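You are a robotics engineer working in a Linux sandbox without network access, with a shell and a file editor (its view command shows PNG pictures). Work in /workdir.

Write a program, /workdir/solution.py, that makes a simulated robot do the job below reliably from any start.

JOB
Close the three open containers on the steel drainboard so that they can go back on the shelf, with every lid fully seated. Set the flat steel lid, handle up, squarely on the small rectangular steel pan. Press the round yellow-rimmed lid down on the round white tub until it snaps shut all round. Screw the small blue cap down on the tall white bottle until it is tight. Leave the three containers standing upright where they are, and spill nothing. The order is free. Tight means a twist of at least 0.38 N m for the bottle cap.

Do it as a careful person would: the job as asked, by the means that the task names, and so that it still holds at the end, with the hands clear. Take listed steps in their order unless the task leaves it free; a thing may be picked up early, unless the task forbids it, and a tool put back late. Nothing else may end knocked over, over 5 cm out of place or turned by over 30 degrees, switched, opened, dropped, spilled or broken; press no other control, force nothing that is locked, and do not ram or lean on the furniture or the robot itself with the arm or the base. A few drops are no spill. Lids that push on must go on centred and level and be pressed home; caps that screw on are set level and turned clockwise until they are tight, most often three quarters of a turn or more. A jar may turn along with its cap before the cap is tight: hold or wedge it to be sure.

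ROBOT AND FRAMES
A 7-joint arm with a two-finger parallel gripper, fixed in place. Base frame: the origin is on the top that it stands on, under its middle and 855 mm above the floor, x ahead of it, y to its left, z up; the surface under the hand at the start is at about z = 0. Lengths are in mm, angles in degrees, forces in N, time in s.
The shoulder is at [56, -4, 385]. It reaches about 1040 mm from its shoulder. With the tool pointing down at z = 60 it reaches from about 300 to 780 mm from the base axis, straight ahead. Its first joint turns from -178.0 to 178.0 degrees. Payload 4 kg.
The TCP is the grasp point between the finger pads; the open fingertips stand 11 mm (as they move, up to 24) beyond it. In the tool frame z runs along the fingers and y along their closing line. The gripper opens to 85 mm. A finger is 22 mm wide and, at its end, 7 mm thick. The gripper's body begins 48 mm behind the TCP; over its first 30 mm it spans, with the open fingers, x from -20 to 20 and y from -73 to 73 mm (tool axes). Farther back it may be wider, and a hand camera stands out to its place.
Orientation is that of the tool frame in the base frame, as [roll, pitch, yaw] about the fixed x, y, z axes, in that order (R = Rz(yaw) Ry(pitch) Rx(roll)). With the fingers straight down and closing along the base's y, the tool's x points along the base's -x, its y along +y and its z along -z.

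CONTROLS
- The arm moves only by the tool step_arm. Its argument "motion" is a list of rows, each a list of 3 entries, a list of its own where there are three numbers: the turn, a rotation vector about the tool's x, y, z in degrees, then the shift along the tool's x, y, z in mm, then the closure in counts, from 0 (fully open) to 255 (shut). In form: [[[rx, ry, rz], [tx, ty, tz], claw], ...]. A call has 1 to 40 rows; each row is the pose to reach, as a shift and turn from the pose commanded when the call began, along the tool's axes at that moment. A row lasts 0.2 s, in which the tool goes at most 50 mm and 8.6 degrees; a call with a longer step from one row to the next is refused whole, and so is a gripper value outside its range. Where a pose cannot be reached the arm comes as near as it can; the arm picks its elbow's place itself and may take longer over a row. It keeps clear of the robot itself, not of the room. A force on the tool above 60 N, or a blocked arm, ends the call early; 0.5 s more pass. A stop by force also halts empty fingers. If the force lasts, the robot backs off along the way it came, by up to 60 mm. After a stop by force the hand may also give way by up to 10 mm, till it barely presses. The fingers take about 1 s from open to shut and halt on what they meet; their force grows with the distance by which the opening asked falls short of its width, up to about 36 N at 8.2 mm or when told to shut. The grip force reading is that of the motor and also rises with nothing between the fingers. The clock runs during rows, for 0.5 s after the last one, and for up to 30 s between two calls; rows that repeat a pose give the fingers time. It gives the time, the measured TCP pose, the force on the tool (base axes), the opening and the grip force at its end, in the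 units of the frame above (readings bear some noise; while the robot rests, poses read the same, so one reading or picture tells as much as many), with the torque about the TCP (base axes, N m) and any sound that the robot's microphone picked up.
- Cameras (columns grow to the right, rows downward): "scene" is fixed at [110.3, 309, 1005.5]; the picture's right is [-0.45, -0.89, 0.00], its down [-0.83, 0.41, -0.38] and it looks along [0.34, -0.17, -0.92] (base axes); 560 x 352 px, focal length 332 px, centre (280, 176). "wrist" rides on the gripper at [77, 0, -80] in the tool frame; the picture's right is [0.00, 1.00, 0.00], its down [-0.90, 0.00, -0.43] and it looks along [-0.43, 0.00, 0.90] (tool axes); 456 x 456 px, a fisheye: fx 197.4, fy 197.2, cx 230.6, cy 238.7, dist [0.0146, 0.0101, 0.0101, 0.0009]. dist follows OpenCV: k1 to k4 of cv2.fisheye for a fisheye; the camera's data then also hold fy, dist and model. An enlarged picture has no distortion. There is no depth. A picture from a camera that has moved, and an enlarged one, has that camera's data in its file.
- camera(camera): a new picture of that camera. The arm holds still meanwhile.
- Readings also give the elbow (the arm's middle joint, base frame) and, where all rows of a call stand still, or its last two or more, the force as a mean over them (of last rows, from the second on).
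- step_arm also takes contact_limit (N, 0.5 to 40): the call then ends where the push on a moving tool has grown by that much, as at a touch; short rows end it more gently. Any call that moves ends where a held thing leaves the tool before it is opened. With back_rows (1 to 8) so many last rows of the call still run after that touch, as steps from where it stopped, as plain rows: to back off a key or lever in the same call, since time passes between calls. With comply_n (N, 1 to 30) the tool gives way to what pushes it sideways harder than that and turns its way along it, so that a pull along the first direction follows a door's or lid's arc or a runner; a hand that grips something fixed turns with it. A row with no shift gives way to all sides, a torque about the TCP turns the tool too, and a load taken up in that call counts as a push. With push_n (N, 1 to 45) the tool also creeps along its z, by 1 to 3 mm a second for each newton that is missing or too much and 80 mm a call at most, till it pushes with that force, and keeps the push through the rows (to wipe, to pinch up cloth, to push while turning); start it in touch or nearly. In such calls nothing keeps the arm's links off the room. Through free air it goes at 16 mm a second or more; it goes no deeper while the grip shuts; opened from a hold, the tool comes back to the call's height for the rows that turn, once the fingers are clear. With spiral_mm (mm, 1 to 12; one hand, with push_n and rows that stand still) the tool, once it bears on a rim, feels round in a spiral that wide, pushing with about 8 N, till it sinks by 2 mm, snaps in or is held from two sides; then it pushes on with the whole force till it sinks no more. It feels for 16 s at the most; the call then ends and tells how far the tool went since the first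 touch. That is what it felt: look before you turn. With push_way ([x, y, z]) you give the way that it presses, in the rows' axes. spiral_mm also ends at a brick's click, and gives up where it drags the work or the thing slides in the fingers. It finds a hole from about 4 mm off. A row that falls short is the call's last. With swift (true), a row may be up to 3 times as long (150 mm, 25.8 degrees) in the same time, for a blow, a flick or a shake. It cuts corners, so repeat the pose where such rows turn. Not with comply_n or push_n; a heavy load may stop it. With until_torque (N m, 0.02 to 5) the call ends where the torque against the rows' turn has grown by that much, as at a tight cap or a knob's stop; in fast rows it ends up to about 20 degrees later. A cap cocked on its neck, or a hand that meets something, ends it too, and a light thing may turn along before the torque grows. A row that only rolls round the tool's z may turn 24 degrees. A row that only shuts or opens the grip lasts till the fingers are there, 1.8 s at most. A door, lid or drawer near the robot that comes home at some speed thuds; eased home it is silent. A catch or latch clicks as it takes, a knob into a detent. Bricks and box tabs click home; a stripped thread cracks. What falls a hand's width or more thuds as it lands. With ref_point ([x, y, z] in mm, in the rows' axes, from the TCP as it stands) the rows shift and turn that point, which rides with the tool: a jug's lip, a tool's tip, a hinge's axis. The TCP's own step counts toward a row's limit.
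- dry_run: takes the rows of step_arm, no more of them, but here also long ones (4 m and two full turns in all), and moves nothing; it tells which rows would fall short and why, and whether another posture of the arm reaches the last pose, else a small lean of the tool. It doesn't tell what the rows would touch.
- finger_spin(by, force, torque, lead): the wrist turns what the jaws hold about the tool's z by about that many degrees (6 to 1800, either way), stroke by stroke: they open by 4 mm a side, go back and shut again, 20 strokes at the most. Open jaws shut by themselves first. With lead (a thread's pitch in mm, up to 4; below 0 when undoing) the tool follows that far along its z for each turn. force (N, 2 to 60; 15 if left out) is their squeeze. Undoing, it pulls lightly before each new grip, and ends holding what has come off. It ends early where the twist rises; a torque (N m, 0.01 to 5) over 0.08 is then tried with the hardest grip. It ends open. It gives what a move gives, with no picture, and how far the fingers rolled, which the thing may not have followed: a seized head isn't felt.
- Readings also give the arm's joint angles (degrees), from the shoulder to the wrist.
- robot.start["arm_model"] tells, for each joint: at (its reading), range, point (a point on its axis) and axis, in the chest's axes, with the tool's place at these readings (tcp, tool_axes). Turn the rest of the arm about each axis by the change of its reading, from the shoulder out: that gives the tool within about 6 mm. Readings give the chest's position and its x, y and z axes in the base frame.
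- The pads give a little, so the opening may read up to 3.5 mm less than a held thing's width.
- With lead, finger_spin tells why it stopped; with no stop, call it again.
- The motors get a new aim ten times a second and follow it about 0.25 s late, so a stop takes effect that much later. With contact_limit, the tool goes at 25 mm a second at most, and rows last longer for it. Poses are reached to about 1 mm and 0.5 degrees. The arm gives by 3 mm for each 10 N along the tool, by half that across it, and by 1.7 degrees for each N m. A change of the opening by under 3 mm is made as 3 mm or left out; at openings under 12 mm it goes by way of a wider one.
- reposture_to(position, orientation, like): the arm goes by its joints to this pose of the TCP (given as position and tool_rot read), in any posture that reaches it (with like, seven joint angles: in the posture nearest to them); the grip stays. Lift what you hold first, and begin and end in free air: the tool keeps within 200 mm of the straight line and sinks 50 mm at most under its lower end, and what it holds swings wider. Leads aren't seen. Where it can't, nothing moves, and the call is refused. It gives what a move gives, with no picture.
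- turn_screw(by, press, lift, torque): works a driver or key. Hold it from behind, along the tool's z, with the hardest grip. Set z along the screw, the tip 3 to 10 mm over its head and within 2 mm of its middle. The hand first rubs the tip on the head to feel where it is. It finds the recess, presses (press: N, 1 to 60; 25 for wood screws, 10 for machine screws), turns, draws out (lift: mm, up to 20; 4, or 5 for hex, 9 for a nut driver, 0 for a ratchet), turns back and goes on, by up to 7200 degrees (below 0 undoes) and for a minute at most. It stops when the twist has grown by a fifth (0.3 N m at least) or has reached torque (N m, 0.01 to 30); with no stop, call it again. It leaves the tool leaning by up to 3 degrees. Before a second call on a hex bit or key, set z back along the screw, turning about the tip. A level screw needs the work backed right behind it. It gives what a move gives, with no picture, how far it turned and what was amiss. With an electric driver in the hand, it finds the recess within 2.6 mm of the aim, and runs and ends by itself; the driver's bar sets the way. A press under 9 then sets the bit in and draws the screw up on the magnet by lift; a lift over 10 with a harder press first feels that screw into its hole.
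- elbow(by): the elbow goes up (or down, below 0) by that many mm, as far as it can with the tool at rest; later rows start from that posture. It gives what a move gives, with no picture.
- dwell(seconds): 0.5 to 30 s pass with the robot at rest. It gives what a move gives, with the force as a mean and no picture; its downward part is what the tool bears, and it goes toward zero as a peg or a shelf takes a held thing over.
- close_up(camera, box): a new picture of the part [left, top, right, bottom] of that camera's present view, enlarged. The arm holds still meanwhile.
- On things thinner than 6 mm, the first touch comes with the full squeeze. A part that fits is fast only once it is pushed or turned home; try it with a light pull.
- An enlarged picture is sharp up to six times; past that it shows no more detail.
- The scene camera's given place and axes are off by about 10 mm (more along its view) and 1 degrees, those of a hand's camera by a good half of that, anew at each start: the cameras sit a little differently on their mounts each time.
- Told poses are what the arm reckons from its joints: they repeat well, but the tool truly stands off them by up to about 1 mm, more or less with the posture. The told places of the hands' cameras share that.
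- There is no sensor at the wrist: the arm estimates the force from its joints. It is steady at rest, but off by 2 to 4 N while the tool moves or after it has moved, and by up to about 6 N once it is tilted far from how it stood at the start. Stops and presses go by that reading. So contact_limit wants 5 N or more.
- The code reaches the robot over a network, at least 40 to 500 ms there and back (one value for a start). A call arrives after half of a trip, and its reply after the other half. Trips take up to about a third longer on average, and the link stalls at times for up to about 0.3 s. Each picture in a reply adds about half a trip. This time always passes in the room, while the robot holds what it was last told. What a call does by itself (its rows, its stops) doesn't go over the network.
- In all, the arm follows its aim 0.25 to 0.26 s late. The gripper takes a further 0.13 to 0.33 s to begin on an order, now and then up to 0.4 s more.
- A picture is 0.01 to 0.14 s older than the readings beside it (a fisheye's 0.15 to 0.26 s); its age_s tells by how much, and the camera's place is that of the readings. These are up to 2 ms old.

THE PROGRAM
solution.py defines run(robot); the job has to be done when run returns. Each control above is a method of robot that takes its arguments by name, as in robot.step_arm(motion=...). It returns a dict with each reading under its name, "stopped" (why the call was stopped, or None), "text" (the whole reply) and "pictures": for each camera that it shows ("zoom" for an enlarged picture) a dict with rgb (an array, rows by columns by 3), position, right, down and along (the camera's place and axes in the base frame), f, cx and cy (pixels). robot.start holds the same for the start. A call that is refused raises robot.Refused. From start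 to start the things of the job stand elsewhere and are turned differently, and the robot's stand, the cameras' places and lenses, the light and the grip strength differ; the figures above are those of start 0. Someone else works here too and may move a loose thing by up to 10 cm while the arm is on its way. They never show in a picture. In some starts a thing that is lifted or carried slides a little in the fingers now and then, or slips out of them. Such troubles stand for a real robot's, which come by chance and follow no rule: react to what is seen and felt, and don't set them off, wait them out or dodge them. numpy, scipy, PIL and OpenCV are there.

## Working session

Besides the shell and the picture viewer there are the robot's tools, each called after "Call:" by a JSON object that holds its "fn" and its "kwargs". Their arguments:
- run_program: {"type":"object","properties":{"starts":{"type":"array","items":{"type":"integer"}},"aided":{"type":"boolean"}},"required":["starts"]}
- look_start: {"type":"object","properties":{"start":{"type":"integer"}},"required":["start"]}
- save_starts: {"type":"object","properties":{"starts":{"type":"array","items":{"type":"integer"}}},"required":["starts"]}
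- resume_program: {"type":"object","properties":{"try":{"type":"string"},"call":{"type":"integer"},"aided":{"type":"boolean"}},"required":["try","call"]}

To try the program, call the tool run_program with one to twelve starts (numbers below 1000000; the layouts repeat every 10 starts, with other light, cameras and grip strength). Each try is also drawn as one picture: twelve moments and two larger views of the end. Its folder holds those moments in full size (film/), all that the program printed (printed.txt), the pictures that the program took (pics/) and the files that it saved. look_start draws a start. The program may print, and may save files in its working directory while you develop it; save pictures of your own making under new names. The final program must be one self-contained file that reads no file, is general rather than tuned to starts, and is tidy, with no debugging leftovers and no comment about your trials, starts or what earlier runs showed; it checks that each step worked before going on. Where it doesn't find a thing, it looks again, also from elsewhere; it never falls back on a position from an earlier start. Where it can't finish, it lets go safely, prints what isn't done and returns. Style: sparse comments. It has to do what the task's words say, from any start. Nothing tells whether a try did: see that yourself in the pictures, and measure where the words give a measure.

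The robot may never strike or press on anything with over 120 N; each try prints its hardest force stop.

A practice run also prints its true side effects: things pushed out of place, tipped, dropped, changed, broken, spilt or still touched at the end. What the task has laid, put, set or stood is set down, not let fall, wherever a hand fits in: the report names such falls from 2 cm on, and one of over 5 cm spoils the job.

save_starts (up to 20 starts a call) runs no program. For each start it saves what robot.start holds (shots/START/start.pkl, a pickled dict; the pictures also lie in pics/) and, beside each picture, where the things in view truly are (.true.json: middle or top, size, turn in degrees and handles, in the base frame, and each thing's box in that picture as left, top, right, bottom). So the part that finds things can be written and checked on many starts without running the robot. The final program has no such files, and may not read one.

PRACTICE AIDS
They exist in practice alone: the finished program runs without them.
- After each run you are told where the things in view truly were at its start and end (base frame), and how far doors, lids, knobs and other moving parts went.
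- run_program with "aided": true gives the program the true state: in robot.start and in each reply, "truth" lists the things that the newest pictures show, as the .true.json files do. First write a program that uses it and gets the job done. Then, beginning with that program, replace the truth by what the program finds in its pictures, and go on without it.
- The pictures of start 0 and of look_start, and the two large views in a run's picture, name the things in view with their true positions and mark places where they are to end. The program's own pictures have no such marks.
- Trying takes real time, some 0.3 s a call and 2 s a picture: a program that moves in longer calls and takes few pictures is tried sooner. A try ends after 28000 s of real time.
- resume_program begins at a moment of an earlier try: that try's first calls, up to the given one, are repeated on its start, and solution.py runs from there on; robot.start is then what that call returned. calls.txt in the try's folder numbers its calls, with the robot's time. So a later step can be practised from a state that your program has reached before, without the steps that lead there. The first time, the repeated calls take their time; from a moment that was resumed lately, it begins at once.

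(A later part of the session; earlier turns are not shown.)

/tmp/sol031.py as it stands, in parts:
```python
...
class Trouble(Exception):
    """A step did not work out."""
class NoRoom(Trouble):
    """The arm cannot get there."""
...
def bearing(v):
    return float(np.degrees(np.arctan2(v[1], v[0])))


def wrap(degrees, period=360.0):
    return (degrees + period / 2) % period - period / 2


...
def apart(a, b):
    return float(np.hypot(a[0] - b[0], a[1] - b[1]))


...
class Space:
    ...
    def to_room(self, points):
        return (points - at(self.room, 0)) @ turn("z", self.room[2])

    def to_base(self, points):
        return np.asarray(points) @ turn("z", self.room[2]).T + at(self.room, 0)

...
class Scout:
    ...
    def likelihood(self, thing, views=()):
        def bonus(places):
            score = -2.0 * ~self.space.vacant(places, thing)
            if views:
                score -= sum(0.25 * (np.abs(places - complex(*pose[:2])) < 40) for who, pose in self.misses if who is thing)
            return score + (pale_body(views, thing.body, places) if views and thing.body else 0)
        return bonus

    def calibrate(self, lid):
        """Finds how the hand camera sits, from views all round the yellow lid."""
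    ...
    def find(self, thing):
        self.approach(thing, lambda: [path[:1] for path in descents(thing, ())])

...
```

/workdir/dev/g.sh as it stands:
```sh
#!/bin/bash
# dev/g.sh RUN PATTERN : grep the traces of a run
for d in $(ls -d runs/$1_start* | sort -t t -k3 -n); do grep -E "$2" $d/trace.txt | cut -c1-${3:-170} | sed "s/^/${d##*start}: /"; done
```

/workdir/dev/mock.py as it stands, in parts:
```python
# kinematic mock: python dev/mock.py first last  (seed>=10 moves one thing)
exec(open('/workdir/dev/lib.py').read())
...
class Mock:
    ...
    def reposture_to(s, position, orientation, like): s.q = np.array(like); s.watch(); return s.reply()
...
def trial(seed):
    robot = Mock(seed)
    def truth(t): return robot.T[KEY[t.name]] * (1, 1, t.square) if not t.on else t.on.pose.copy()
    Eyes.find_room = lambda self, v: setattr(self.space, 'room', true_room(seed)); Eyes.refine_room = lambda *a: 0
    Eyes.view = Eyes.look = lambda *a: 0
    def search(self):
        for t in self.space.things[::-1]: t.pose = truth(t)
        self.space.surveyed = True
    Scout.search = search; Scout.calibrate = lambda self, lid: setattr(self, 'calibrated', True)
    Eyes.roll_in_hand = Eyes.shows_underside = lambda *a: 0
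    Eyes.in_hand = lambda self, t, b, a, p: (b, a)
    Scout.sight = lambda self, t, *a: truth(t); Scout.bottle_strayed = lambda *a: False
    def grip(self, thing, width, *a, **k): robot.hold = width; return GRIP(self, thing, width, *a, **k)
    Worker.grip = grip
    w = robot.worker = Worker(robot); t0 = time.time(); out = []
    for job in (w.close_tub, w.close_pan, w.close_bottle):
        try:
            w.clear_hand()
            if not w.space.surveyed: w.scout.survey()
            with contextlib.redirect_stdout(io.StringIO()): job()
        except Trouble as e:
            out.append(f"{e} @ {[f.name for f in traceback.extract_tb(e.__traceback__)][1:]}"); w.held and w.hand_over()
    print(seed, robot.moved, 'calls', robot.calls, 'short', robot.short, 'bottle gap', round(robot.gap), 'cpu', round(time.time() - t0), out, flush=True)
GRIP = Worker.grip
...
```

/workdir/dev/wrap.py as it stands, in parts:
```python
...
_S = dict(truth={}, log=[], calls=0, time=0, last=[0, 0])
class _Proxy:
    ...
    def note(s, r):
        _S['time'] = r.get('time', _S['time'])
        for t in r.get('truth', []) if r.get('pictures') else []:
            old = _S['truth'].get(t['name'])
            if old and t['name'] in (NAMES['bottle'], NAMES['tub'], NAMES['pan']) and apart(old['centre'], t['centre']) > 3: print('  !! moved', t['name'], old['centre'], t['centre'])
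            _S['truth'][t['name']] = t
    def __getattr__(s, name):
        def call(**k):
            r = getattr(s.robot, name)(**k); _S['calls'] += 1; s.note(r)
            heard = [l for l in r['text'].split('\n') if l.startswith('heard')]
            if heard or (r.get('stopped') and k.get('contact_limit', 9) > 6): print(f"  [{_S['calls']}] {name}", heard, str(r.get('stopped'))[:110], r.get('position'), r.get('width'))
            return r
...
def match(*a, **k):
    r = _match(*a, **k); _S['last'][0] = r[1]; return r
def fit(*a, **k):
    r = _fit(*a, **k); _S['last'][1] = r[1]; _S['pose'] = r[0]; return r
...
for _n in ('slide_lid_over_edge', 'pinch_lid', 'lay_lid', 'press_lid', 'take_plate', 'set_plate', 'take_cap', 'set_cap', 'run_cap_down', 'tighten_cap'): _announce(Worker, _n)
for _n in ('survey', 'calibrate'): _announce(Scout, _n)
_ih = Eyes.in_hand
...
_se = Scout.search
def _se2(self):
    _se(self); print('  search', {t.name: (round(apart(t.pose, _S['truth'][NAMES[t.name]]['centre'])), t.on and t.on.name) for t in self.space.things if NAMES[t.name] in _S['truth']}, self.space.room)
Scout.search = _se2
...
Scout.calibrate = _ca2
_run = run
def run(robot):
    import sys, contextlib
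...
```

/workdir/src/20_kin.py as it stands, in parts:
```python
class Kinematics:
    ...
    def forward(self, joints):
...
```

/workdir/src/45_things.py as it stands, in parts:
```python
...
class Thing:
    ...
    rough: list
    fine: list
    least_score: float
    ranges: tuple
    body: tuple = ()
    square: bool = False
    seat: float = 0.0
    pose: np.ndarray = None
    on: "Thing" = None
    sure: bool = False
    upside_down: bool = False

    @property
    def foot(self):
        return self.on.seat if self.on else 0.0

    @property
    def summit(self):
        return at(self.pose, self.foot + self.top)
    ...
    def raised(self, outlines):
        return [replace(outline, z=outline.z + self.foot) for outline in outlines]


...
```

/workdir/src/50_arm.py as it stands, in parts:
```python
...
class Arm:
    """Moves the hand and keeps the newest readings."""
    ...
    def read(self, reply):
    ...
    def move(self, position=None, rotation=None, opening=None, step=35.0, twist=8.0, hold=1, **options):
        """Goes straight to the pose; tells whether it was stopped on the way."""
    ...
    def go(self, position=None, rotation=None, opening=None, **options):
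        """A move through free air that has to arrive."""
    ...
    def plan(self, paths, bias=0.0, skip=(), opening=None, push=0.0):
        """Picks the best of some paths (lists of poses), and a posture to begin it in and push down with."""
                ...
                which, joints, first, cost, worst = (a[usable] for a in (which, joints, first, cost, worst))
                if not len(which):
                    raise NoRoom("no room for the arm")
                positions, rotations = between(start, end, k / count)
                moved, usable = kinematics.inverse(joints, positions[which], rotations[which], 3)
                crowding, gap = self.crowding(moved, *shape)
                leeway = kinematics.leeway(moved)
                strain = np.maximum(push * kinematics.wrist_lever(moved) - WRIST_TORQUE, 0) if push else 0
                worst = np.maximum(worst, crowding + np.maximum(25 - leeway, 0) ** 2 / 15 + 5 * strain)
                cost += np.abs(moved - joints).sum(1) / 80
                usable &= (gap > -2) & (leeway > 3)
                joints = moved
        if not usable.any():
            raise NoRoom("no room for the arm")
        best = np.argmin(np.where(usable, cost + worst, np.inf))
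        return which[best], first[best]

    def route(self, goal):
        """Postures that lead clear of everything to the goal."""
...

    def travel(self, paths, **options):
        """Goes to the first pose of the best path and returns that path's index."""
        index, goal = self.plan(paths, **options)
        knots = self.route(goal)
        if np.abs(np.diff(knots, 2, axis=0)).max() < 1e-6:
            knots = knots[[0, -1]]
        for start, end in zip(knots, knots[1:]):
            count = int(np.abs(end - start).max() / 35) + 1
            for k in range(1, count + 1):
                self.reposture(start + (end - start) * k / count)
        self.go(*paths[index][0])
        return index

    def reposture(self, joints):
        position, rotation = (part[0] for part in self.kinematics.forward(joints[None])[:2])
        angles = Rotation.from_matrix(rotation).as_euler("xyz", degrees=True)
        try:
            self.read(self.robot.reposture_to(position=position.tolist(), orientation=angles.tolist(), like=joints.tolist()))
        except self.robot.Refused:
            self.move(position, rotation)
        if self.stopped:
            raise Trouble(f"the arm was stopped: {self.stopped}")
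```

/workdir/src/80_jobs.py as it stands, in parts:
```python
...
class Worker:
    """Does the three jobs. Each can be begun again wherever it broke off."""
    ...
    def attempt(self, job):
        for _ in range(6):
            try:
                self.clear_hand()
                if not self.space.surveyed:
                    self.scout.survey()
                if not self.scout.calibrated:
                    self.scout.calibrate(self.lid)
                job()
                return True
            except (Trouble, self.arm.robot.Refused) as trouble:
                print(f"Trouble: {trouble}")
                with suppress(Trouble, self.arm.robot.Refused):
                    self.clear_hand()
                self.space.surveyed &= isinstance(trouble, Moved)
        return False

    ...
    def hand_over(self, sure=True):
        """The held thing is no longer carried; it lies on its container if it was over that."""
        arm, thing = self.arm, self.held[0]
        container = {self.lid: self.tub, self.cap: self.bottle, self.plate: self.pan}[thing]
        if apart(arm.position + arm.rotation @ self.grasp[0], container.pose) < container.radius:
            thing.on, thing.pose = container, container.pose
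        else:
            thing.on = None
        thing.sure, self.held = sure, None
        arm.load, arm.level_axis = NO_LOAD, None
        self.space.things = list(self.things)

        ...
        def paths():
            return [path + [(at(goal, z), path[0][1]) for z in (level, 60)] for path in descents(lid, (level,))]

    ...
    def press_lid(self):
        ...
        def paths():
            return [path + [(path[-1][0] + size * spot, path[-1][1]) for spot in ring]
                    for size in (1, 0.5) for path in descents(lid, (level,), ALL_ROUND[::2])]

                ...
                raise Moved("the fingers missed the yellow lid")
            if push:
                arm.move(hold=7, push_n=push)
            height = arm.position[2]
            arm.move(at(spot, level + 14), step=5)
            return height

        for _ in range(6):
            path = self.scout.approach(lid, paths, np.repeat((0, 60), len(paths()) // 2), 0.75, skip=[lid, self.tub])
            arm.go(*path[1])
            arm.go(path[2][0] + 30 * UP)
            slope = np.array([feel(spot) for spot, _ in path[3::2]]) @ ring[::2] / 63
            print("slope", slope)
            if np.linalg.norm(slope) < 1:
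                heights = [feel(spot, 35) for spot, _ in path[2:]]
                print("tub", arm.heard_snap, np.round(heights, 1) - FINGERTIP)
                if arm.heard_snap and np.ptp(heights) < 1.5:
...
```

```bash
cd /workdir && dev/g.sh 042 '== (tighten|run_cap)' 110; sed -n 56,76p runs/042_start46/trace.txt | cut -c1-170; sed -n 52,86p runs/042_start48/trace.txt | cut -c1-170
```

```text
22:   == run_cap_down: turned 249 cap [582.0, 68.0, 232.0] tilt 0 bottle [582.0, 68.0] yaw -97.0
22:   == tighten_cap: turned 265 cap [582.0, 71.0, 232.0] tilt 0 bottle [582.0, 71.0] yaw -105.0
40:   == run_cap_down: turned 245 cap [595.0, 79.0, 232.0] tilt 0 bottle [595.0, 79.0] yaw 174.0
40:   == tighten_cap: turned 264 cap [595.0, 81.0, 232.0] tilt 0 bottle [595.0, 81.0] yaw 166.0
41:   == run_cap_down: turned 248 cap [348.0, 83.0, 232.0] tilt 0 bottle [348.0, 83.0] yaw -165.0
41:   == tighten_cap: turned 264 cap [347.0, 86.0, 232.0] tilt 0 bottle [347.0, 86.0] yaw -175.0
42:   == run_cap_down: turned 247 cap [583.0, 68.0, 232.0] tilt 0 bottle [583.0, 68.0] yaw -98.0
42:   == tighten_cap: turned 262 cap [585.0, 73.0, 232.0] tilt 0 bottle [585.0, 73.0] yaw -107.0
43:   == run_cap_down: turned 249 cap [559.0, -62.0, 232.0] tilt 0 bottle [559.0, -62.0] yaw 175.0
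43:   == tighten_cap: turned 264 cap [558.0, -61.0, 232.0] tilt 0 bottle [558.0, -61.0] yaw 170.0
44:   == run_cap_down: turned 249 cap [551.0, 42.0, 232.0] tilt 0 bottle [551.0, 42.0] yaw -68.0
44:   == tighten_cap: turned 270 cap [552.0, 43.0, 232.0] tilt 0 bottle [552.0, 43.0] yaw -73.0
45:   == run_cap_down: turned 246 cap [571.0, 43.0, 232.0] tilt 0 bottle [571.0, 43.0] yaw 158.0
45:   == tighten_cap: turned 264 cap [571.0, 46.0, 232.0] tilt 0 bottle [571.0, 46.0] yaw 150.0
46:   == run_cap_down: turned 250 cap [545.0, 171.0, 232.0] tilt 0 bottle [545.0, 171.0] yaw 135.0
46:   == tighten_cap: turned 270 cap [542.0, 169.0, 232.0] tilt 0 bottle [542.0, 169.0] yaw 119.0
47:   == run_cap_down: turned 251 cap [543.0, 41.0, 232.0] tilt 0 bottle [543.0, 41.0] yaw 47.0
47:   == tighten_cap: turned 268 cap [542.0, 43.0, 232.0] tilt 0 bottle [542.0, 43.0] yaw 38.0
48:   == run_cap_down: turned 244 cap [375.0, -368.0, 232.0] tilt 0 bottle [375.0, -368.0] yaw 20.0
48:   == tighten_cap: turned 264 cap [378.0, -367.0, 232.0] tilt 0 bottle [378.0, -367.0] yaw 13.0
49:   == run_cap_down: turned 251 cap [293.0, -392.0, 232.0] tilt 0 bottle [293.0, -392.0] yaw -96.0
49:   == tighten_cap: turned 264 cap [287.0, -389.0, 232.0] tilt 0 bottle [287.0, -389.0] yaw -111.0
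  [372] t651 sight blue cap r30 ok sc 0.61 sh 1.00 err [ 0.3 -0.1  0. ] z 232.0 tilt 0 cam 353
  [382] t669 sight blue cap r12 ok sc 0.56 sh 0.89 err [ 0.9 -2.6  0. ] z 232.0 tilt 0 cam 315
flat touch True [ 0.3  0.2 -0.1] [-1.2  4.3 -2.6] [-41.3  88.4 -67.3  71.2  -6.4  75.5 109.7] [279.7]
  push [-2.  -0.8 15.4] [550.8 149.9 254.1] 34.7
  push [-1.1 -1.2 30.7] [550.8 149.7 253.6] 34.7
  push [-3.7 -3.1 44.5] [550.9 149.6 253.3] 34.7
  push [-4.4 -0.7 44.2] [550.9 149.4 253. ] 34.7
swung [ 2.7 -0.9 47.7] [-5.2 -2.2 -2.3] 35.6 None
  push [-1.4 -2.7 49.5] [545.8 148.1 252.6] 35.6
  push [-0.1 -1.3 49.6] [545.8 148.  252.5] 35.6
  [393] step_arm [] stopped in row 2: the force on the tool passed its limit at 63 N (the readings are from after the stop); the c [540.4, 146.8, 253.1] 34.7
swung [-1.8 -4.1  4. ] [-10.4  -3.6  -2. ] 34.7 stopped in row 2: the force on the tool passed its limit at 63 N (the readings are from after the stop); the commanded pos
  push [-0.2 -4.6 22.1] [540.4 146.6 252.4] 34.7
  push [ 3.1 -2.8 38.5] [540.1 146.5 252. ] 34.7
  push [ 2.  -3.  48.8] [540.1 146.4 251.7] 34.7
  push [ 1.2 -1.5 52.3] [540.2 146.2 251.6] 34.7
swung [ 1.7 -4.7 52.2] [-18.   -2.6  -3.5] 35.3 None
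  push [ 1.4  0.2 40.7] [532.7 147.6 251.8] 35.3
  push [ 0.3  1.6 28.7] [533.1 147.4 252.1] 34.7
  push [-1.7  0.2 21.1] [533.8 147.  252.5] 34.4
  push [-1.8  0.2 10.2] [535.  144.2 253.1] 34.7
[337] t572 tighten_cap
  [343] t581 sight blue cap r30 ok sc 0.61 sh 1.00 err [ 1. -0. -0.] z 232.0 tilt 0 cam 353
  [350] t593 sight blue cap r12 ok sc 0.59 sh 0.91 err [ 2.7  2.7 -0. ] z 232.0 tilt 0 cam 316
flat touch True [-0.1  0.1  0.1] [ 3.3  1.7 -2.1] [   1.9   58.7   13.1  113.3   76.6   73.3 -168.9] [301.2]
  push [-0.2  3.8 20.1] [ 381.4 -347.4  254.4] 35.2
  push [ 0.9  3.4 36.1] [ 381.6 -347.1  253.9] 35.2
  push [ 1.5  1.4 42.1] [ 381.7 -346.8  253.5] 35.2
  push [ 2.5  1.6 40.8] [ 381.5 -346.5  253.3] 35.2
  push [ 2.9  0.3 40.7] [ 381.6 -346.3  253. ] 35.2
  [358] step_arm [] stopped in row 3: the arm was blocked (hand on something outside); the commanded pose is now the measured one [381.3, -346.3, 253.0] 35.2
  push [0.7 0.2 0.9] [ 381.3 -346.3  253. ] 35.2
  push [ 0.6  5.2 20.6] [ 381.4 -346.8  252.3] 35.5
  push [-1.1  7.8 39.4] [ 381.4 -346.4  251.8] 35.5
  push [ 2.   2.1 41. ] [ 381.2 -345.9  251.5] 35.5
  push [ 0.4 -0.2 38.4] [ 381.3 -346.   251.7] 35.2
Trouble: the blue cap is not tight
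[363] t616 survey
  search {'yellow lid': (1, 'tub'), 'blue cap': (1, 'bottle'), 'tub': (1, None), 'pan': (1, None), 'steel lid': (11, 'pan'), 'bottle': (3, None)} [ 321.6 -531.2  -45.5]
[409] t687 tighten_cap
  [416] t697 sight blue cap r30 ok sc 0.61 sh 1.00 err [ 1.1 -0.5 -0. ] z 232.0 tilt 0 cam 352
  [425] t712 sight blue cap r12 ok sc 0.59 sh 0.95 err [ 2.3  2.6 -0. ] z 232.0 tilt 0 cam 315
flat touch True [-0.1 -0.1  0.3] [ 3.5  1.  -1.4] [  30.3   76.1   57.9  114.9   44.9   35.1 -143.9] [248.1]
  push [ 2.6  1.1 19.9] [ 381.5 -347.7  254.5] 35.2
  push [ 2.6  2.6 36.5] [ 381.4 -347.6  253.9] 35.2
  push [ 3.1  1.9 48.5] [ 381.4 -347.3  253.6] 35.2
  push [ 3.3  1.  48.4] [ 381.6 -347.2  253.5] 35.2
swung [-1.3  1.1 50.3] [ 5.1 -1.6 -1.8] 35.5 None
swung [-1.6  6.3 50.5] [11.2 -3.8 -1.6] 35.2 None
  push [ 0.4 -2.2 39.9] [ 392.6 -351.4  253.7] 34.8
  push [ 0.2 -1.4 29.4] [ 392.5 -351.5  254. ] 34.8
  push [-0.2 -2.4 20.2] [ 392.5 -351.2  254.4] 34.0
  push [-0.2 -0.6  9.3] [ 392.5 -351.4  254.8] 33.1
  push [-0.1 -0.7  2.1] [ 392.7 -351.4  255.3] 32.4
  [439] step_arm [] stopped in row 3: the held thing left the tool; the commanded pose is now the measured one [392.9, -350.3, 269.8] 35.2
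  !! moved pot detergent bottle [375.0, -368.0, 119.0] [378.0, -367.0, 119.0]
```

```bash
cd /workdir && sed -n 165,194p runs/042_start49/calls.txt | tr '\n' ';'; echo; grep -n -A8 'lay_lid' runs/042_start49/trace.txt | cut -c1-200 | head -30; dev/g.sh 042 'sight steel lid r30.*z 8|^plate' 130
```

```text
165 297.0 s step_arm;166 298.1 s step_arm;167 299.2 s step_arm;168 302.5 s reposture_to;169 305.1 s reposture_to;170 307.6 s reposture_to;171 310.3 s step_arm;172 313.5 s step_arm;173 316.4 s step_arm;174 317.3 s step_arm;175 318.2 s step_arm;176 319.1 s step_arm;177 320.6 s step_arm;178 324.2 s reposture_to;179 326.5 s reposture_to;180 328.7 s reposture_to;181 330.9 s reposture_to;182 333.1 s reposture_to;183 335.0 s reposture_to;184 336.8 s reposture_to;185 339.2 s reposture_to;186 340.3 s step_arm;187 341.4 s step_arm;188 342.5 s step_arm;189 350.0 s step_arm;190 351.7 s step_arm;191 353.8 s step_arm;192 356.5 s step_arm;193 357.8 s step_arm;194 361.0 s reposture_to;
23:[167] t299 lay_lid
24-Trouble: the arm did not reach its aim
25-[192] t356 survey
26-  search {'yellow lid': (4, None), 'blue cap': (3, None), 'tub': (0, None), 'pan': (2, None), 'steel lid': (6, None), 'bottle': (5, None)} [ 287.4 -560.4  -45. ]
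27-  [232] t425 sight tub r30 ok sc 0.52 sh 0.91 err [ 0.1 -0.   0. ] z 54.0 tilt 0 cam 237
28-[232] t425 slide_lid_over_edge
29-  [241] t439 sight yellow lid r30 ok sc 0.60 sh 1.00 err [-0.2  0.4 -0. ] z 5.0 tilt 0 cam 148
30-  bottle strayed?
31-  [249] t450 sight bottle r30 ok sc 0.59 sh 1.00 err [ 0.3 -0.2  0. ] z 119.0 tilt 0 cam 298
--
35:[276] t498 lay_lid
36-  [283] t508 sight tub r12 ok sc 0.51 sh 0.93 err [ 0.2 -0.6  0. ] z 54.0 tilt 0 cam 230
37-  [284] in hand yellow lid: shift [-0.8 -1.7 -0.2] tilt 11 true 10 err [-0.5 -0.6  0.7] w 9.6
38-  [288] in hand yellow lid: shift [-0.9 -2.6  0.5] tilt 12 true 12 err [-0.3 -0.5  1.1] w 9.6
39-  !! moved soda crystals tub [383.0, -192.0, 54.0] [379.0, -194.0, 54.0]
40-  == laid [  3.6   0.2 110. ] tilt 5 tub moved [-4.5  0.3  0. ]
41-[296] t527 press_lid
42-  [302] t537 sight yellow lid r30 ok sc 0.59 sh 1.00 err [-1.1 -0.1 -0. ] z 110.0 tilt 5 cam 251
43-  bottle strayed?
22:   [305] t608 sight steel lid r30 ok sc 0.36 sh 0.83 err [-0.3 -0.1  0. ] z 83.0 tilt 0 cam 229
22: plate [-0.6  0.4  0.4]
40:   [333] t573 sight steel lid r30 ok sc 0.32 sh 0.77 err [ 1.5 -1.5  0. ] z 83.0 tilt 0 cam 228
40: plate [ 0.6 -2.  -0.1]
41:   [321] t531 sight steel lid r30 ok sc 0.38 sh 0.97 err [ 1.4  0.9 -0.1] z 83.0 tilt 0 cam 228
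41: plate [-0.3 -0.2 -0.1]
42:   [314] t600 sight steel lid r30 FAIL sc 0.35 sh 0.59 err [ 0.9  0.7 -0. ] z 83.0 tilt 0 cam 228
42:   [322] t611 sight steel lid r30 FAIL sc 0.34 sh 0.63 err [ 1.5  0.4 -0.1] z 83.0 tilt 0 cam 229
42:   [327] t615 sight steel lid r30 FAIL sc 0.35 sh 0.60 err [ 1.2  0.6 -0.2] z 83.0 tilt 0 cam 228
42:   [332] t620 sight steel lid r30 FAIL sc 0.35 sh 0.55 err [ 1.3  0.4 -0.2] z 83.0 tilt 0 cam 228
42:   [337] t624 sight steel lid r30 FAIL sc 0.33 sh 0.52 err [ 1.3  0.2 -0.2] z 83.0 tilt 0 cam 229
42:   [343] t630 sight steel lid r30 FAIL sc 0.36 sh 0.60 err [ 1.6  0.5 -0.2] z 83.0 tilt 0 cam 229
43:   [348] t598 sight steel lid r30 ok sc 0.40 sh 0.86 err [ 0.6 -0.2  0.1] z 83.0 tilt 0 cam 229
43: plate [ 0.5  0.1 -0.2]
44:   [289] t503 sight steel lid r30 ok sc 0.43 sh 0.85 err [ 0.8 -1.5 -0.2] z 83.0 tilt 0 cam 228
44: plate [ 1.2 -0.5 -0.1]
45:   [522] t940 sight steel lid r30 ok sc 0.39 sh 0.82 err [-0.5 -1.2 -0.4] z 83.0 tilt 0 cam 228
45: plate [-0.7 -0.3 -0.3]
46:   [296] t526 sight steel lid r30 ok sc 0.35 sh 0.70 err [-0.1 -0.6 -0. ] z 83.0 tilt 0 cam 228
46: plate [-0.2  0.1 -0.2]
47:   [304] t563 sight steel lid r30 ok sc 0.28 sh 0.86 err [ 0.3 -0.5 -0.5] z 83.0 tilt 0 cam 229
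47: plate [ 0.4 -1.6  0.2]
48:   [267] t470 sight steel lid r30 FAIL sc 0.36 sh 0.65 err [ 0.3  0.4 -0.3] z 83.0 tilt 0 cam 228
48:   [271] t473 sight steel lid r30 ok sc 0.35 sh 0.65 err [ 0.2  0.7 -0.4] z 83.0 tilt 0 cam 228
48: plate [ 0.7 -0.7 -0.3]
49:   [473] t848 sight steel lid r30 ok sc 0.37 sh 0.89 err [-0.  -0.2 -0.1] z 83.0 tilt 0 cam 229
49: plate [-0.1 -0.5  0.5]
```

```bash
cd /workdir && python - <<'E'
p='src/70_scout.py'; s=open(p).read()
a=s.index('    def search(self):'); b=s.index('    def likelihood(')
s=s[:a]+'''    def search(self, things):
        """A thing that was seen from close by, and not missed since, is looked for only near its place."""
        former = {thing: thing.pose for thing in self.space.things}
        for thing in things:
            thing.pose = None
        for thing in sorted(things, key=lambda thing: not thing.sure):
            if self.space.covered(thing):
                continue
            region = (former[thing], MAY_STRAY + 15) if thing.sure else (self.space.to_base(BOARD_MIDDLE), BOARD_REACH)
            angles, found = np.arange(0, 180, 6) if thing.square else (0.0,), {}
            for support in {thing.on} if thing.sure else {thing.laid_on, None}:
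                thing.on = support
                found[support] = match(self.views, thing.raised(thing.rough), *region, 5, angles,
                                       self.likelihood(thing, self.views))
            thing.on = max(found, key=lambda support: found[support][1])
            pose = found[thing.on][0]
            thing.sure = thing.sure and apart(pose, former[thing]) < 15
            thing.pose = former[thing] if thing.sure else pose
            if thing.on:
                thing.on.pose = former[thing.on] if apart(former[thing.on], pose) < thing.on.radius else pose
        for thing in things:
            thing.pose = former[thing] if thing.pose is None else thing.pose
        self.space.surveyed = True

    def make_sure(self):
        """Checks from close by what has only been made out from afar, the bottle first."""
        def doubtful():
            return [thing for thing in self.space.things if not thing.sure and not self.space.covered(thing)]

        for _ in range(3):
            for thing in reversed(doubtful()):
                try:
                    self.find(thing)
                except NoRoom:
                    self.lost(thing)
                except Trouble as trouble:
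                    print(f"Trouble: {trouble}")
            self.search(doubtful())

'''+s[b:]
s=s.replace('''        self.search()

    def search''','''        self.search(space.things)

    def search''').replace('''        self.search()
        self.calibrated''','''        self.search(self.space.things)
        self.calibrated''')
s=s.replace('''        pose, share = fit(view, outlines, pose)
        if score > strictness * thing.least_score and share > strictness * 0.65:''','''        pose, share = fit(view, outlines, pose)
        if min(score / thing.least_score, share / 0.65) > strictness * (0.75 if thing.on else 1):''')
s=s.replace('''            steady = seen and apart(pose, thing.pose) < 14 and abs(pose[2] - thing.pose[2]) < 12
''','''            agrees = apart(pose, thing.pose) < 14 and abs(pose[2] - thing.pose[2]) < 12
            steady = agrees and seen
            if agrees and not seen:
                strictness *= 0.87
''')
open(p,'w').write(s)
p='src/40_space.py'; s=open(p).read()
s=s.replace('''    def posts(self, skip=()):''','''    def covered(self, thing):
        return any(other.on is thing for other in self.things)

    def posts(self, skip=()):''')
open(p,'w').write(s)
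p='src/45_things.py'; s=open(p).read()
s=s.replace('''    on: "Thing" = None
''','''    on: "Thing" = None
    laid_on: "Thing" = None
''')
open(p,'w').write(s)
p='src/80_jobs.py'; s=open(p).read()
s=s.replace('''                    self.scout.calibrate(self.lid)
''','''                    self.scout.calibrate(self.lid)
                self.scout.make_sure()
''')
s=s.replace('''        thing.sure, self.held = sure, None
''','''        thing.laid_on, thing.sure, self.held = thing.on, sure, None
''')
s=s.replace("len(paths()) // 2), 0.75, skip=","len(paths()) // 2), skip=")
open(p,'w').write(s)
p='src/50_arm.py'; s=open(p).read()
a=s.index('    def travel(')
s=s[:a]+'''    def travel(self, paths, **options):
        """Goes to the first pose of the best path and returns that path's index."""
        for _ in range(4):
            index, goal = self.plan(paths, **options)
            knots, hops = self.route(goal), []
            if np.abs(np.diff(knots, 2, axis=0)).max() < 1e-6:
                knots = knots[[0, -1]]
            for start, end in zip(knots, knots[1:]):
                hops += list(np.linspace(start, end, int(np.abs(end - start).max() / 35) + 2)[1:])
            if all(self.reposture(joints) for joints in hops):
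                self.go(*paths[index][0])
                return index
        raise NoRoom("the arm does not take the planned posture")

    def reposture(self, joints):
        """Tells whether the arm came near to these joint angles."""
        position, rotation = (part[0] for part in self.kinematics.forward(joints[None])[:2])
        angles = Rotation.from_matrix(rotation).as_euler("xyz", degrees=True)
        try:
            self.read(self.robot.reposture_to(position=position.tolist(), orientation=angles.tolist(), like=joints.tolist()))
        except self.robot.Refused:
            self.move(position, rotation)
        if self.stopped:
            raise Trouble(f"the arm was stopped: {self.stopped}")
        return np.abs(self.joints - joints).max() < 20
'''
s=s.replace("+ 5 * strain)","+ 12 * strain)")
open(p,'w').write(s)
p='dev/wrap.py'; s=open(p).read()
s=s.replace("def _se2(self):\n    _se(self); print(","def _se2(self, things):\n    _se(self, things)\n    if things: print(")
s=s.replace("for _n in ('survey', 'calibrate'):","for _n in ('survey', 'calibrate', 'make_sure'):")
s+='''
'''
s=s.replace("_run = run\n","""_rp = Arm.reposture
def _rp2(self, joints):
    r = _rp(self, joints); off = np.abs(self.joints - joints).max()
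    if off > 8: print(f"  [{_S['calls']}] posture off {off:.0f}", joints, self.joints)
    return r
Arm.reposture = _rp2
_run = run
""")
s=s.replace("            r = getattr(s.robot, name)(**k); _S['calls'] += 1; s.note(r)\n","""            try: r = getattr(s.robot, name)(**k)
            except s.Refused as e: print(f"  [{_S['calls']}] refused {name}", str(e)[:150], k.get('like')); raise
            _S['calls'] += 1; s.note(r)
""")
open(p,'w').write(s)
p='dev/mock.py'; s=open(p).read()
s=s.replace("def search(self):","def search(self, things):")
s=s.replace("            with contextlib.redirect_stdout(io.StringIO()): job()","            w.scout.make_sure()\n            with contextlib.redirect_stdout(io.StringIO()): job()")
s=s.replace("    Worker.grip = grip\n","    Worker.grip = grip\n")
s=s.replace("robot.hold = width; return GRIP","robot.hold = width; thing is self.lid and print('   pinch', round(apart(self.arm.position, thing.pose), 1), round(bearing(self.arm.rotation[:, 2]) - self.space.room[2]), self.space.to_room(thing.summit), file=sys.stderr); return GRIP")
open(p,'w').write(s)
E
(python dev/mock.py 0 5 > /tmp/m1.txt 2>&1 &); python dev/mock.py 5 10 > /tmp/m2.txt 2>&1; sleep 15; cat /tmp/m1.txt /tmp/m2.txt
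```

```text
   pinch 58.4 60 [-239.9   14.2    9.5]
0 None calls 239 short 0 bottle gap 56 cpu 23 []
   pinch 58.4 60 [-248.    16.     9.5]
1 None calls 225 short 0 bottle gap 37 cpu 22 []
   pinch 58.4 60 [-239.91   14.2     9.5 ]
2 None calls 237 short 0 bottle gap 44 cpu 24 []
   pinch 58.4 60 [-211.    14.2    9.5]
3 None calls 228 short 0 bottle gap 21 cpu 24 []
   pinch 58.4 60 [-239.9   14.2    9.5]
4 None calls 223 short 0 bottle gap 23 cpu 25 []
   pinch 58.4 60 [-239.91   14.2     9.5 ]
5 None calls 221 short 0 bottle gap 30 cpu 22 []
   pinch 58.4 60 [-248.    14.2    9.5]
6 None calls 238 short 0 bottle gap 40 cpu 24 []
   pinch 58.4 60 [-205.    14.2    9.5]
7 None calls 240 short 0 bottle gap 23 cpu 24 []
   pinch 58.4 60 [-203.43   14.2     9.5 ]
8 None calls 242 short 0 bottle gap 23 cpu 29 []
   pinch 58.7 50 [-247.98   14.2     9.5 ]
9 None calls 249 short 0 bottle gap 24 cpu 28 []
```

```bash
cd /workdir && cat src/*.py dev/wrap.py > solution.py
```

```text
(no output)
```

Call:
{"fn": "run_program", "kwargs": {"starts": [29,45,41,42,49,3], "aided": true}}

```text
start 29: the program ran to its end; ended at 704 s after 435 calls; force stops 0; side effects: none; picture: runs/045_start29/film.png
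truly, at the start (base frame, mm): steel pan lid middle [385.0, 153.0, 18.0], turned 69.0 degrees; sixth size steel pan middle [559.0, -30.0, 33.0], turned 20.0 degrees; soda crystals tub middle [383.0, -192.0, 54.0], turned 167.0 degrees; pot detergent bottle middle [291.0, -390.0, 119.0], turned -92.0 degrees; bottle cap middle [290.0, -35.0, 9.0], turned -135.0 degrees
truly, at the end (base frame, mm): steel pan lid middle [558.0, -30.0, 83.0], turned -161.0 degrees; sixth size steel pan middle [559.0, -30.0, 33.0], turned 20.0 degrees; soda crystals tub middle [383.0, -190.0, 54.0], turned 168.0 degrees; pot detergent bottle middle [293.0, -390.0, 119.0], turned -103.0 degrees; bottle cap middle [293.0, -390.0, 232.0], turned -154.0 degrees; lid middle [383.0, -190.0, 106.0], turned 116.0 degrees; left mixer hot tap middle [180.0, -647.0, 158.0], turned to 0.0 degrees (shut 0.0, open 120.0); left swing spout middle [100.0, -640.0, 201.0], turned to -38.0 degrees (shut -70.0, open 70.0)
truly, parts that move: left swing spout turns from -70 (shut) to 70 (open) degrees: -38 at the start, -38 to -38 on the way, -38 at the end; left mixer hot tap turns from 0 (shut) to 120 (open) degrees: 0 at the start, 0 to 0 on the way, 0 at the end; left mixer cold tap turns from 0 (shut) to 120 (open) degrees: 0 at the start, 0 to 0 on the way, 0 at the end
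All three containers are closed. | calls 433 time 704.4 cpu 50

start 45: the program ran to its end; ended at 1774 s after 1132 calls; force stops 0; side effects: none; picture: runs/045_start45/film.png
truly, at the start (base frame, mm): steel pan lid middle [205.0, 372.0, 18.0], turned 6.0 degrees; sixth size steel pan middle [433.0, 446.0, 33.0], turned 170.0 degrees; soda crystals tub middle [551.0, 271.0, 54.0], turned -6.0 degrees; pot detergent bottle middle [569.0, 41.0, 119.0], turned 168.0 degrees
truly, at the end (base frame, mm): steel pan lid middle [430.0, 446.0, 83.0], turned 170.0 degrees; sixth size steel pan middle [433.0, 446.0, 33.0], turned 170.0 degrees; pot detergent bottle middle [570.0, 41.0, 119.0], turned 157.0 degrees; bottle cap middle [570.0, 41.0, 232.0], turned -96.0 degrees; lid middle [550.0, 272.0, 110.0], turned -177.0 degrees; left mixer hot tap middle [635.0, -280.0, 158.0], turned to 0.0 degrees (shut 0.0, open 120.0); left swing spout middle [573.0, -332.0, 201.0], turned to -38.0 degrees (shut -70.0, open 70.0)
truly, parts that move: left swing spout turns from -70 (shut) to 70 (open) degrees: -38 at the start, -38 to -38 on the way, -38 at the end; left mixer hot tap turns from 0 (shut) to 120 (open) degrees: 0 at the start, 0 to 0 on the way, 0 at the end; left mixer cold tap turns from 0 (shut) to 120 (open) degrees: 0 at the start, 0 to 0 on the way, 0 at the end
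the yellow lid is not where it was seen | the yellow lid is not where it was seen | the yellow lid is not where it was seen | the yellow lid is not where it was seen | no room for the arm | the yellow lid is not where it was seen | Not closed: the tub. | calls 1129 time 1773.7 cpu 119

start 41: the program ran to its end; ended at 744 s after 483 calls; force stops 0; side effects: none; picture: runs/045_start41/film.png
truly, at the start (base frame, mm): steel pan lid middle [184.0, 315.0, 18.0], turned -96.0 degrees; sixth size steel pan middle [520.0, 347.0, 33.0], turned 23.0 degrees; soda crystals tub middle [597.0, 137.0, 54.0], turned 22.0 degrees; pot detergent bottle middle [346.0, 81.0, 119.0], turned -157.0 degrees; bottle cap middle [280.0, 180.0, 9.0], turned -90.0 degrees
truly, at the end (base frame, mm): steel pan lid middle [519.0, 346.0, 83.0], turned 23.0 degrees; sixth size steel pan middle [520.0, 347.0, 33.0], turned 23.0 degrees; soda crystals tub middle [573.0, 146.0, 54.0], turned 33.0 degrees; pot detergent bottle middle [358.0, 42.0, 119.0], turned 89.0 degrees; bottle cap middle [358.0, 42.0, 232.0], turned -73.0 degrees; lid middle [573.0, 146.0, 107.0], turned -78.0 degrees
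truly, parts that move: left swing spout turns from -70 (shut) to 70 (open) degrees: -38 at the start, -38 to -38 on the way, -38 at the end; left mixer hot tap turns from 0 (shut) to 120 (open) degrees: 0 at the start, 0 to 0 on the way, 0 at the end; left mixer cold tap turns from 0 (shut) to 120 (open) degrees: 0 at the start, 0 to 0 on the way, 0 at the end
the bottle is not where it was seen | the bottle is not where it was seen | the bottle is not where it was seen | the bottle is not where it was seen | the steel lid is no longer in its place | All three containers are closed. | calls 483 time 744.0 cpu 56

start 42: the program ran to its end; ended at 772 s after 419 calls; force stops 0; side effects: none; picture: runs/045_start42/film.png
truly, at the start (base frame, mm): steel pan lid middle [244.0, 455.0, 18.0], turned -101.0 degrees; sixth size steel pan middle [564.0, 412.0, 33.0], turned 114.0 degrees; soda crystals tub middle [445.0, 181.0, 54.0], turned 57.0 degrees; pot detergent bottle middle [581.0, 68.0, 119.0], turned -91.0 degrees; lid middle [400.0, 29.0, 5.0], turned -90.0 degrees; left swing spout middle [573.0, -332.0, 201.0], turned to -38.0 degrees (shut -70.0, open 70.0); left mixer hot tap middle [635.0, -280.0, 158.0], turned to 0.0 degrees (shut 0.0, open 120.0)
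truly, at the end (base frame, mm): steel pan lid middle [565.0, 412.0, 83.0], turned -66.0 degrees; sixth size steel pan middle [564.0, 412.0, 33.0], turned 114.0 degrees; soda crystals tub middle [446.0, 179.0, 54.0], turned 58.0 degrees; pot detergent bottle middle [584.0, 65.0, 119.0], turned -110.0 degrees; bottle cap middle [584.0, 65.0, 232.0], turned -10.0 degrees; lid middle [446.0, 179.0, 106.0], turned -78.0 degrees; left mixer hot tap middle [635.0, -280.0, 158.0], turned to 0.0 degrees (shut 0.0, open 120.0); left swing spout middle [573.0, -332.0, 201.0], turned to -38.0 degrees (shut -70.0, open 70.0)
truly, parts that move: left swing spout turns from -70 (shut) to 70 (open) degrees: -38 at the start, -38 to -38 on the way, -38 at the end; left mixer hot tap turns from 0 (shut) to 120 (open) degrees: 0 at the start, 0 to 0 on the way, 0 at the end; left mixer cold tap turns from 0 (shut) to 120 (open) degrees: 0 at the start, 0 to 0 on the way, 0 at the end
All three containers are closed. | calls 419 time 771.3 cpu 51

start 49: the program ran to its end; ended at 1555 s after 980 calls; force stops 0; side effects: none; picture: runs/045_start49/film.png
truly, at the start (base frame, mm): steel pan lid middle [385.0, 153.0, 18.0], turned 69.0 degrees; sixth size steel pan middle [559.0, -30.0, 33.0], turned 20.0 degrees; soda crystals tub middle [383.0, -192.0, 54.0], turned 167.0 degrees; pot detergent bottle middle [291.0, -390.0, 119.0], turned -92.0 degrees; left swing spout middle [100.0, -640.0, 201.0], turned to -38.0 degrees (shut -70.0, open 70.0); left mixer hot tap middle [180.0, -647.0, 158.0], turned to 0.0 degrees (shut 0.0, open 120.0); lid middle [224.0, -271.0, 5.0], turned -135.0 degrees
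truly, at the end (base frame, mm): steel pan lid middle [559.0, -30.0, 83.0], turned 20.0 degrees; sixth size steel pan middle [559.0, -30.0, 33.0], turned 20.0 degrees; soda crystals tub middle [382.0, -189.0, 54.0], turned 167.0 degrees; pot detergent bottle middle [291.0, -389.0, 119.0], turned -105.0 degrees; bottle cap middle [291.0, -389.0, 232.0], turned -58.0 degrees; lid middle [381.0, -190.0, 110.0], turned 111.0 degrees; left mixer hot tap middle [180.0, -647.0, 158.0], turned to 0.0 degrees (shut 0.0, open 120.0); left swing spout middle [100.0, -640.0, 201.0], turned to -38.0 degrees (shut -70.0, open 70.0)
truly, parts that move: left swing spout turns from -70 (shut) to 70 (open) degrees: -38 at the start, -38 to -38 on the way, -38 at the end; left mixer hot tap turns from 0 (shut) to 120 (open) degrees: 0 at the start, 0 to 0 on the way, 0 at the end; left mixer cold tap turns from 0 (shut) to 120 (open) degrees: 0 at the start, 0 to 0 on the way, 0 at the end
the yellow lid is not where it was seen | the yellow lid is not where it was seen | the yellow lid is not where it was seen | the yellow lid is not where it was seen | no room for the arm | the yellow lid is not where it was seen | Not closed: the tub. | calls 978 time 1554.6 cpu 103

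start 3: the program ran to its end; ended at 761 s after 425 calls; force stops 0; side effects: none; picture: runs/045_start3/film.png
truly, at the start (base frame, mm): steel pan lid middle [197.0, 435.0, 18.0], turned -126.0 degrees; sixth size steel pan middle [535.0, 425.0, 33.0], turned 176.0 degrees; soda crystals tub middle [428.0, 129.0, 54.0], turned 135.0 degrees; pot detergent bottle middle [558.0, -62.0, 119.0], turned -177.0 degrees
truly, at the end (base frame, mm): steel pan lid middle [536.0, 426.0, 83.0], turned 176.0 degrees; sixth size steel pan middle [535.0, 425.0, 33.0], turned 176.0 degrees; soda crystals tub middle [425.0, 138.0, 54.0], turned 138.0 degrees; pot detergent bottle middle [558.0, -61.0, 119.0], turned 170.0 degrees; bottle cap middle [558.0, -61.0, 232.0], turned -115.0 degrees; lid middle [425.0, 138.0, 106.0], turned 157.0 degrees; left mixer hot tap middle [635.0, -280.0, 158.0], turned to 0.0 degrees (shut 0.0, open 120.0); left swing spout middle [573.0, -332.0, 201.0], turned to -38.0 degrees (shut -70.0, open 70.0)
truly, parts that move: left swing spout turns from -70 (shut) to 70 (open) degrees: -38 at the start, -38 to -38 on the way, -38 at the end; left mixer hot tap turns from 0 (shut) to 120 (open) degrees: 0 at the start, 0 to 0 on the way, 0 at the end; left mixer cold tap turns from 0 (shut) to 120 (open) degrees: 0 at the start, 0 to 0 on the way, 0 at the end
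All three containers are closed. | calls 425 time 760.4 cpu 50
```

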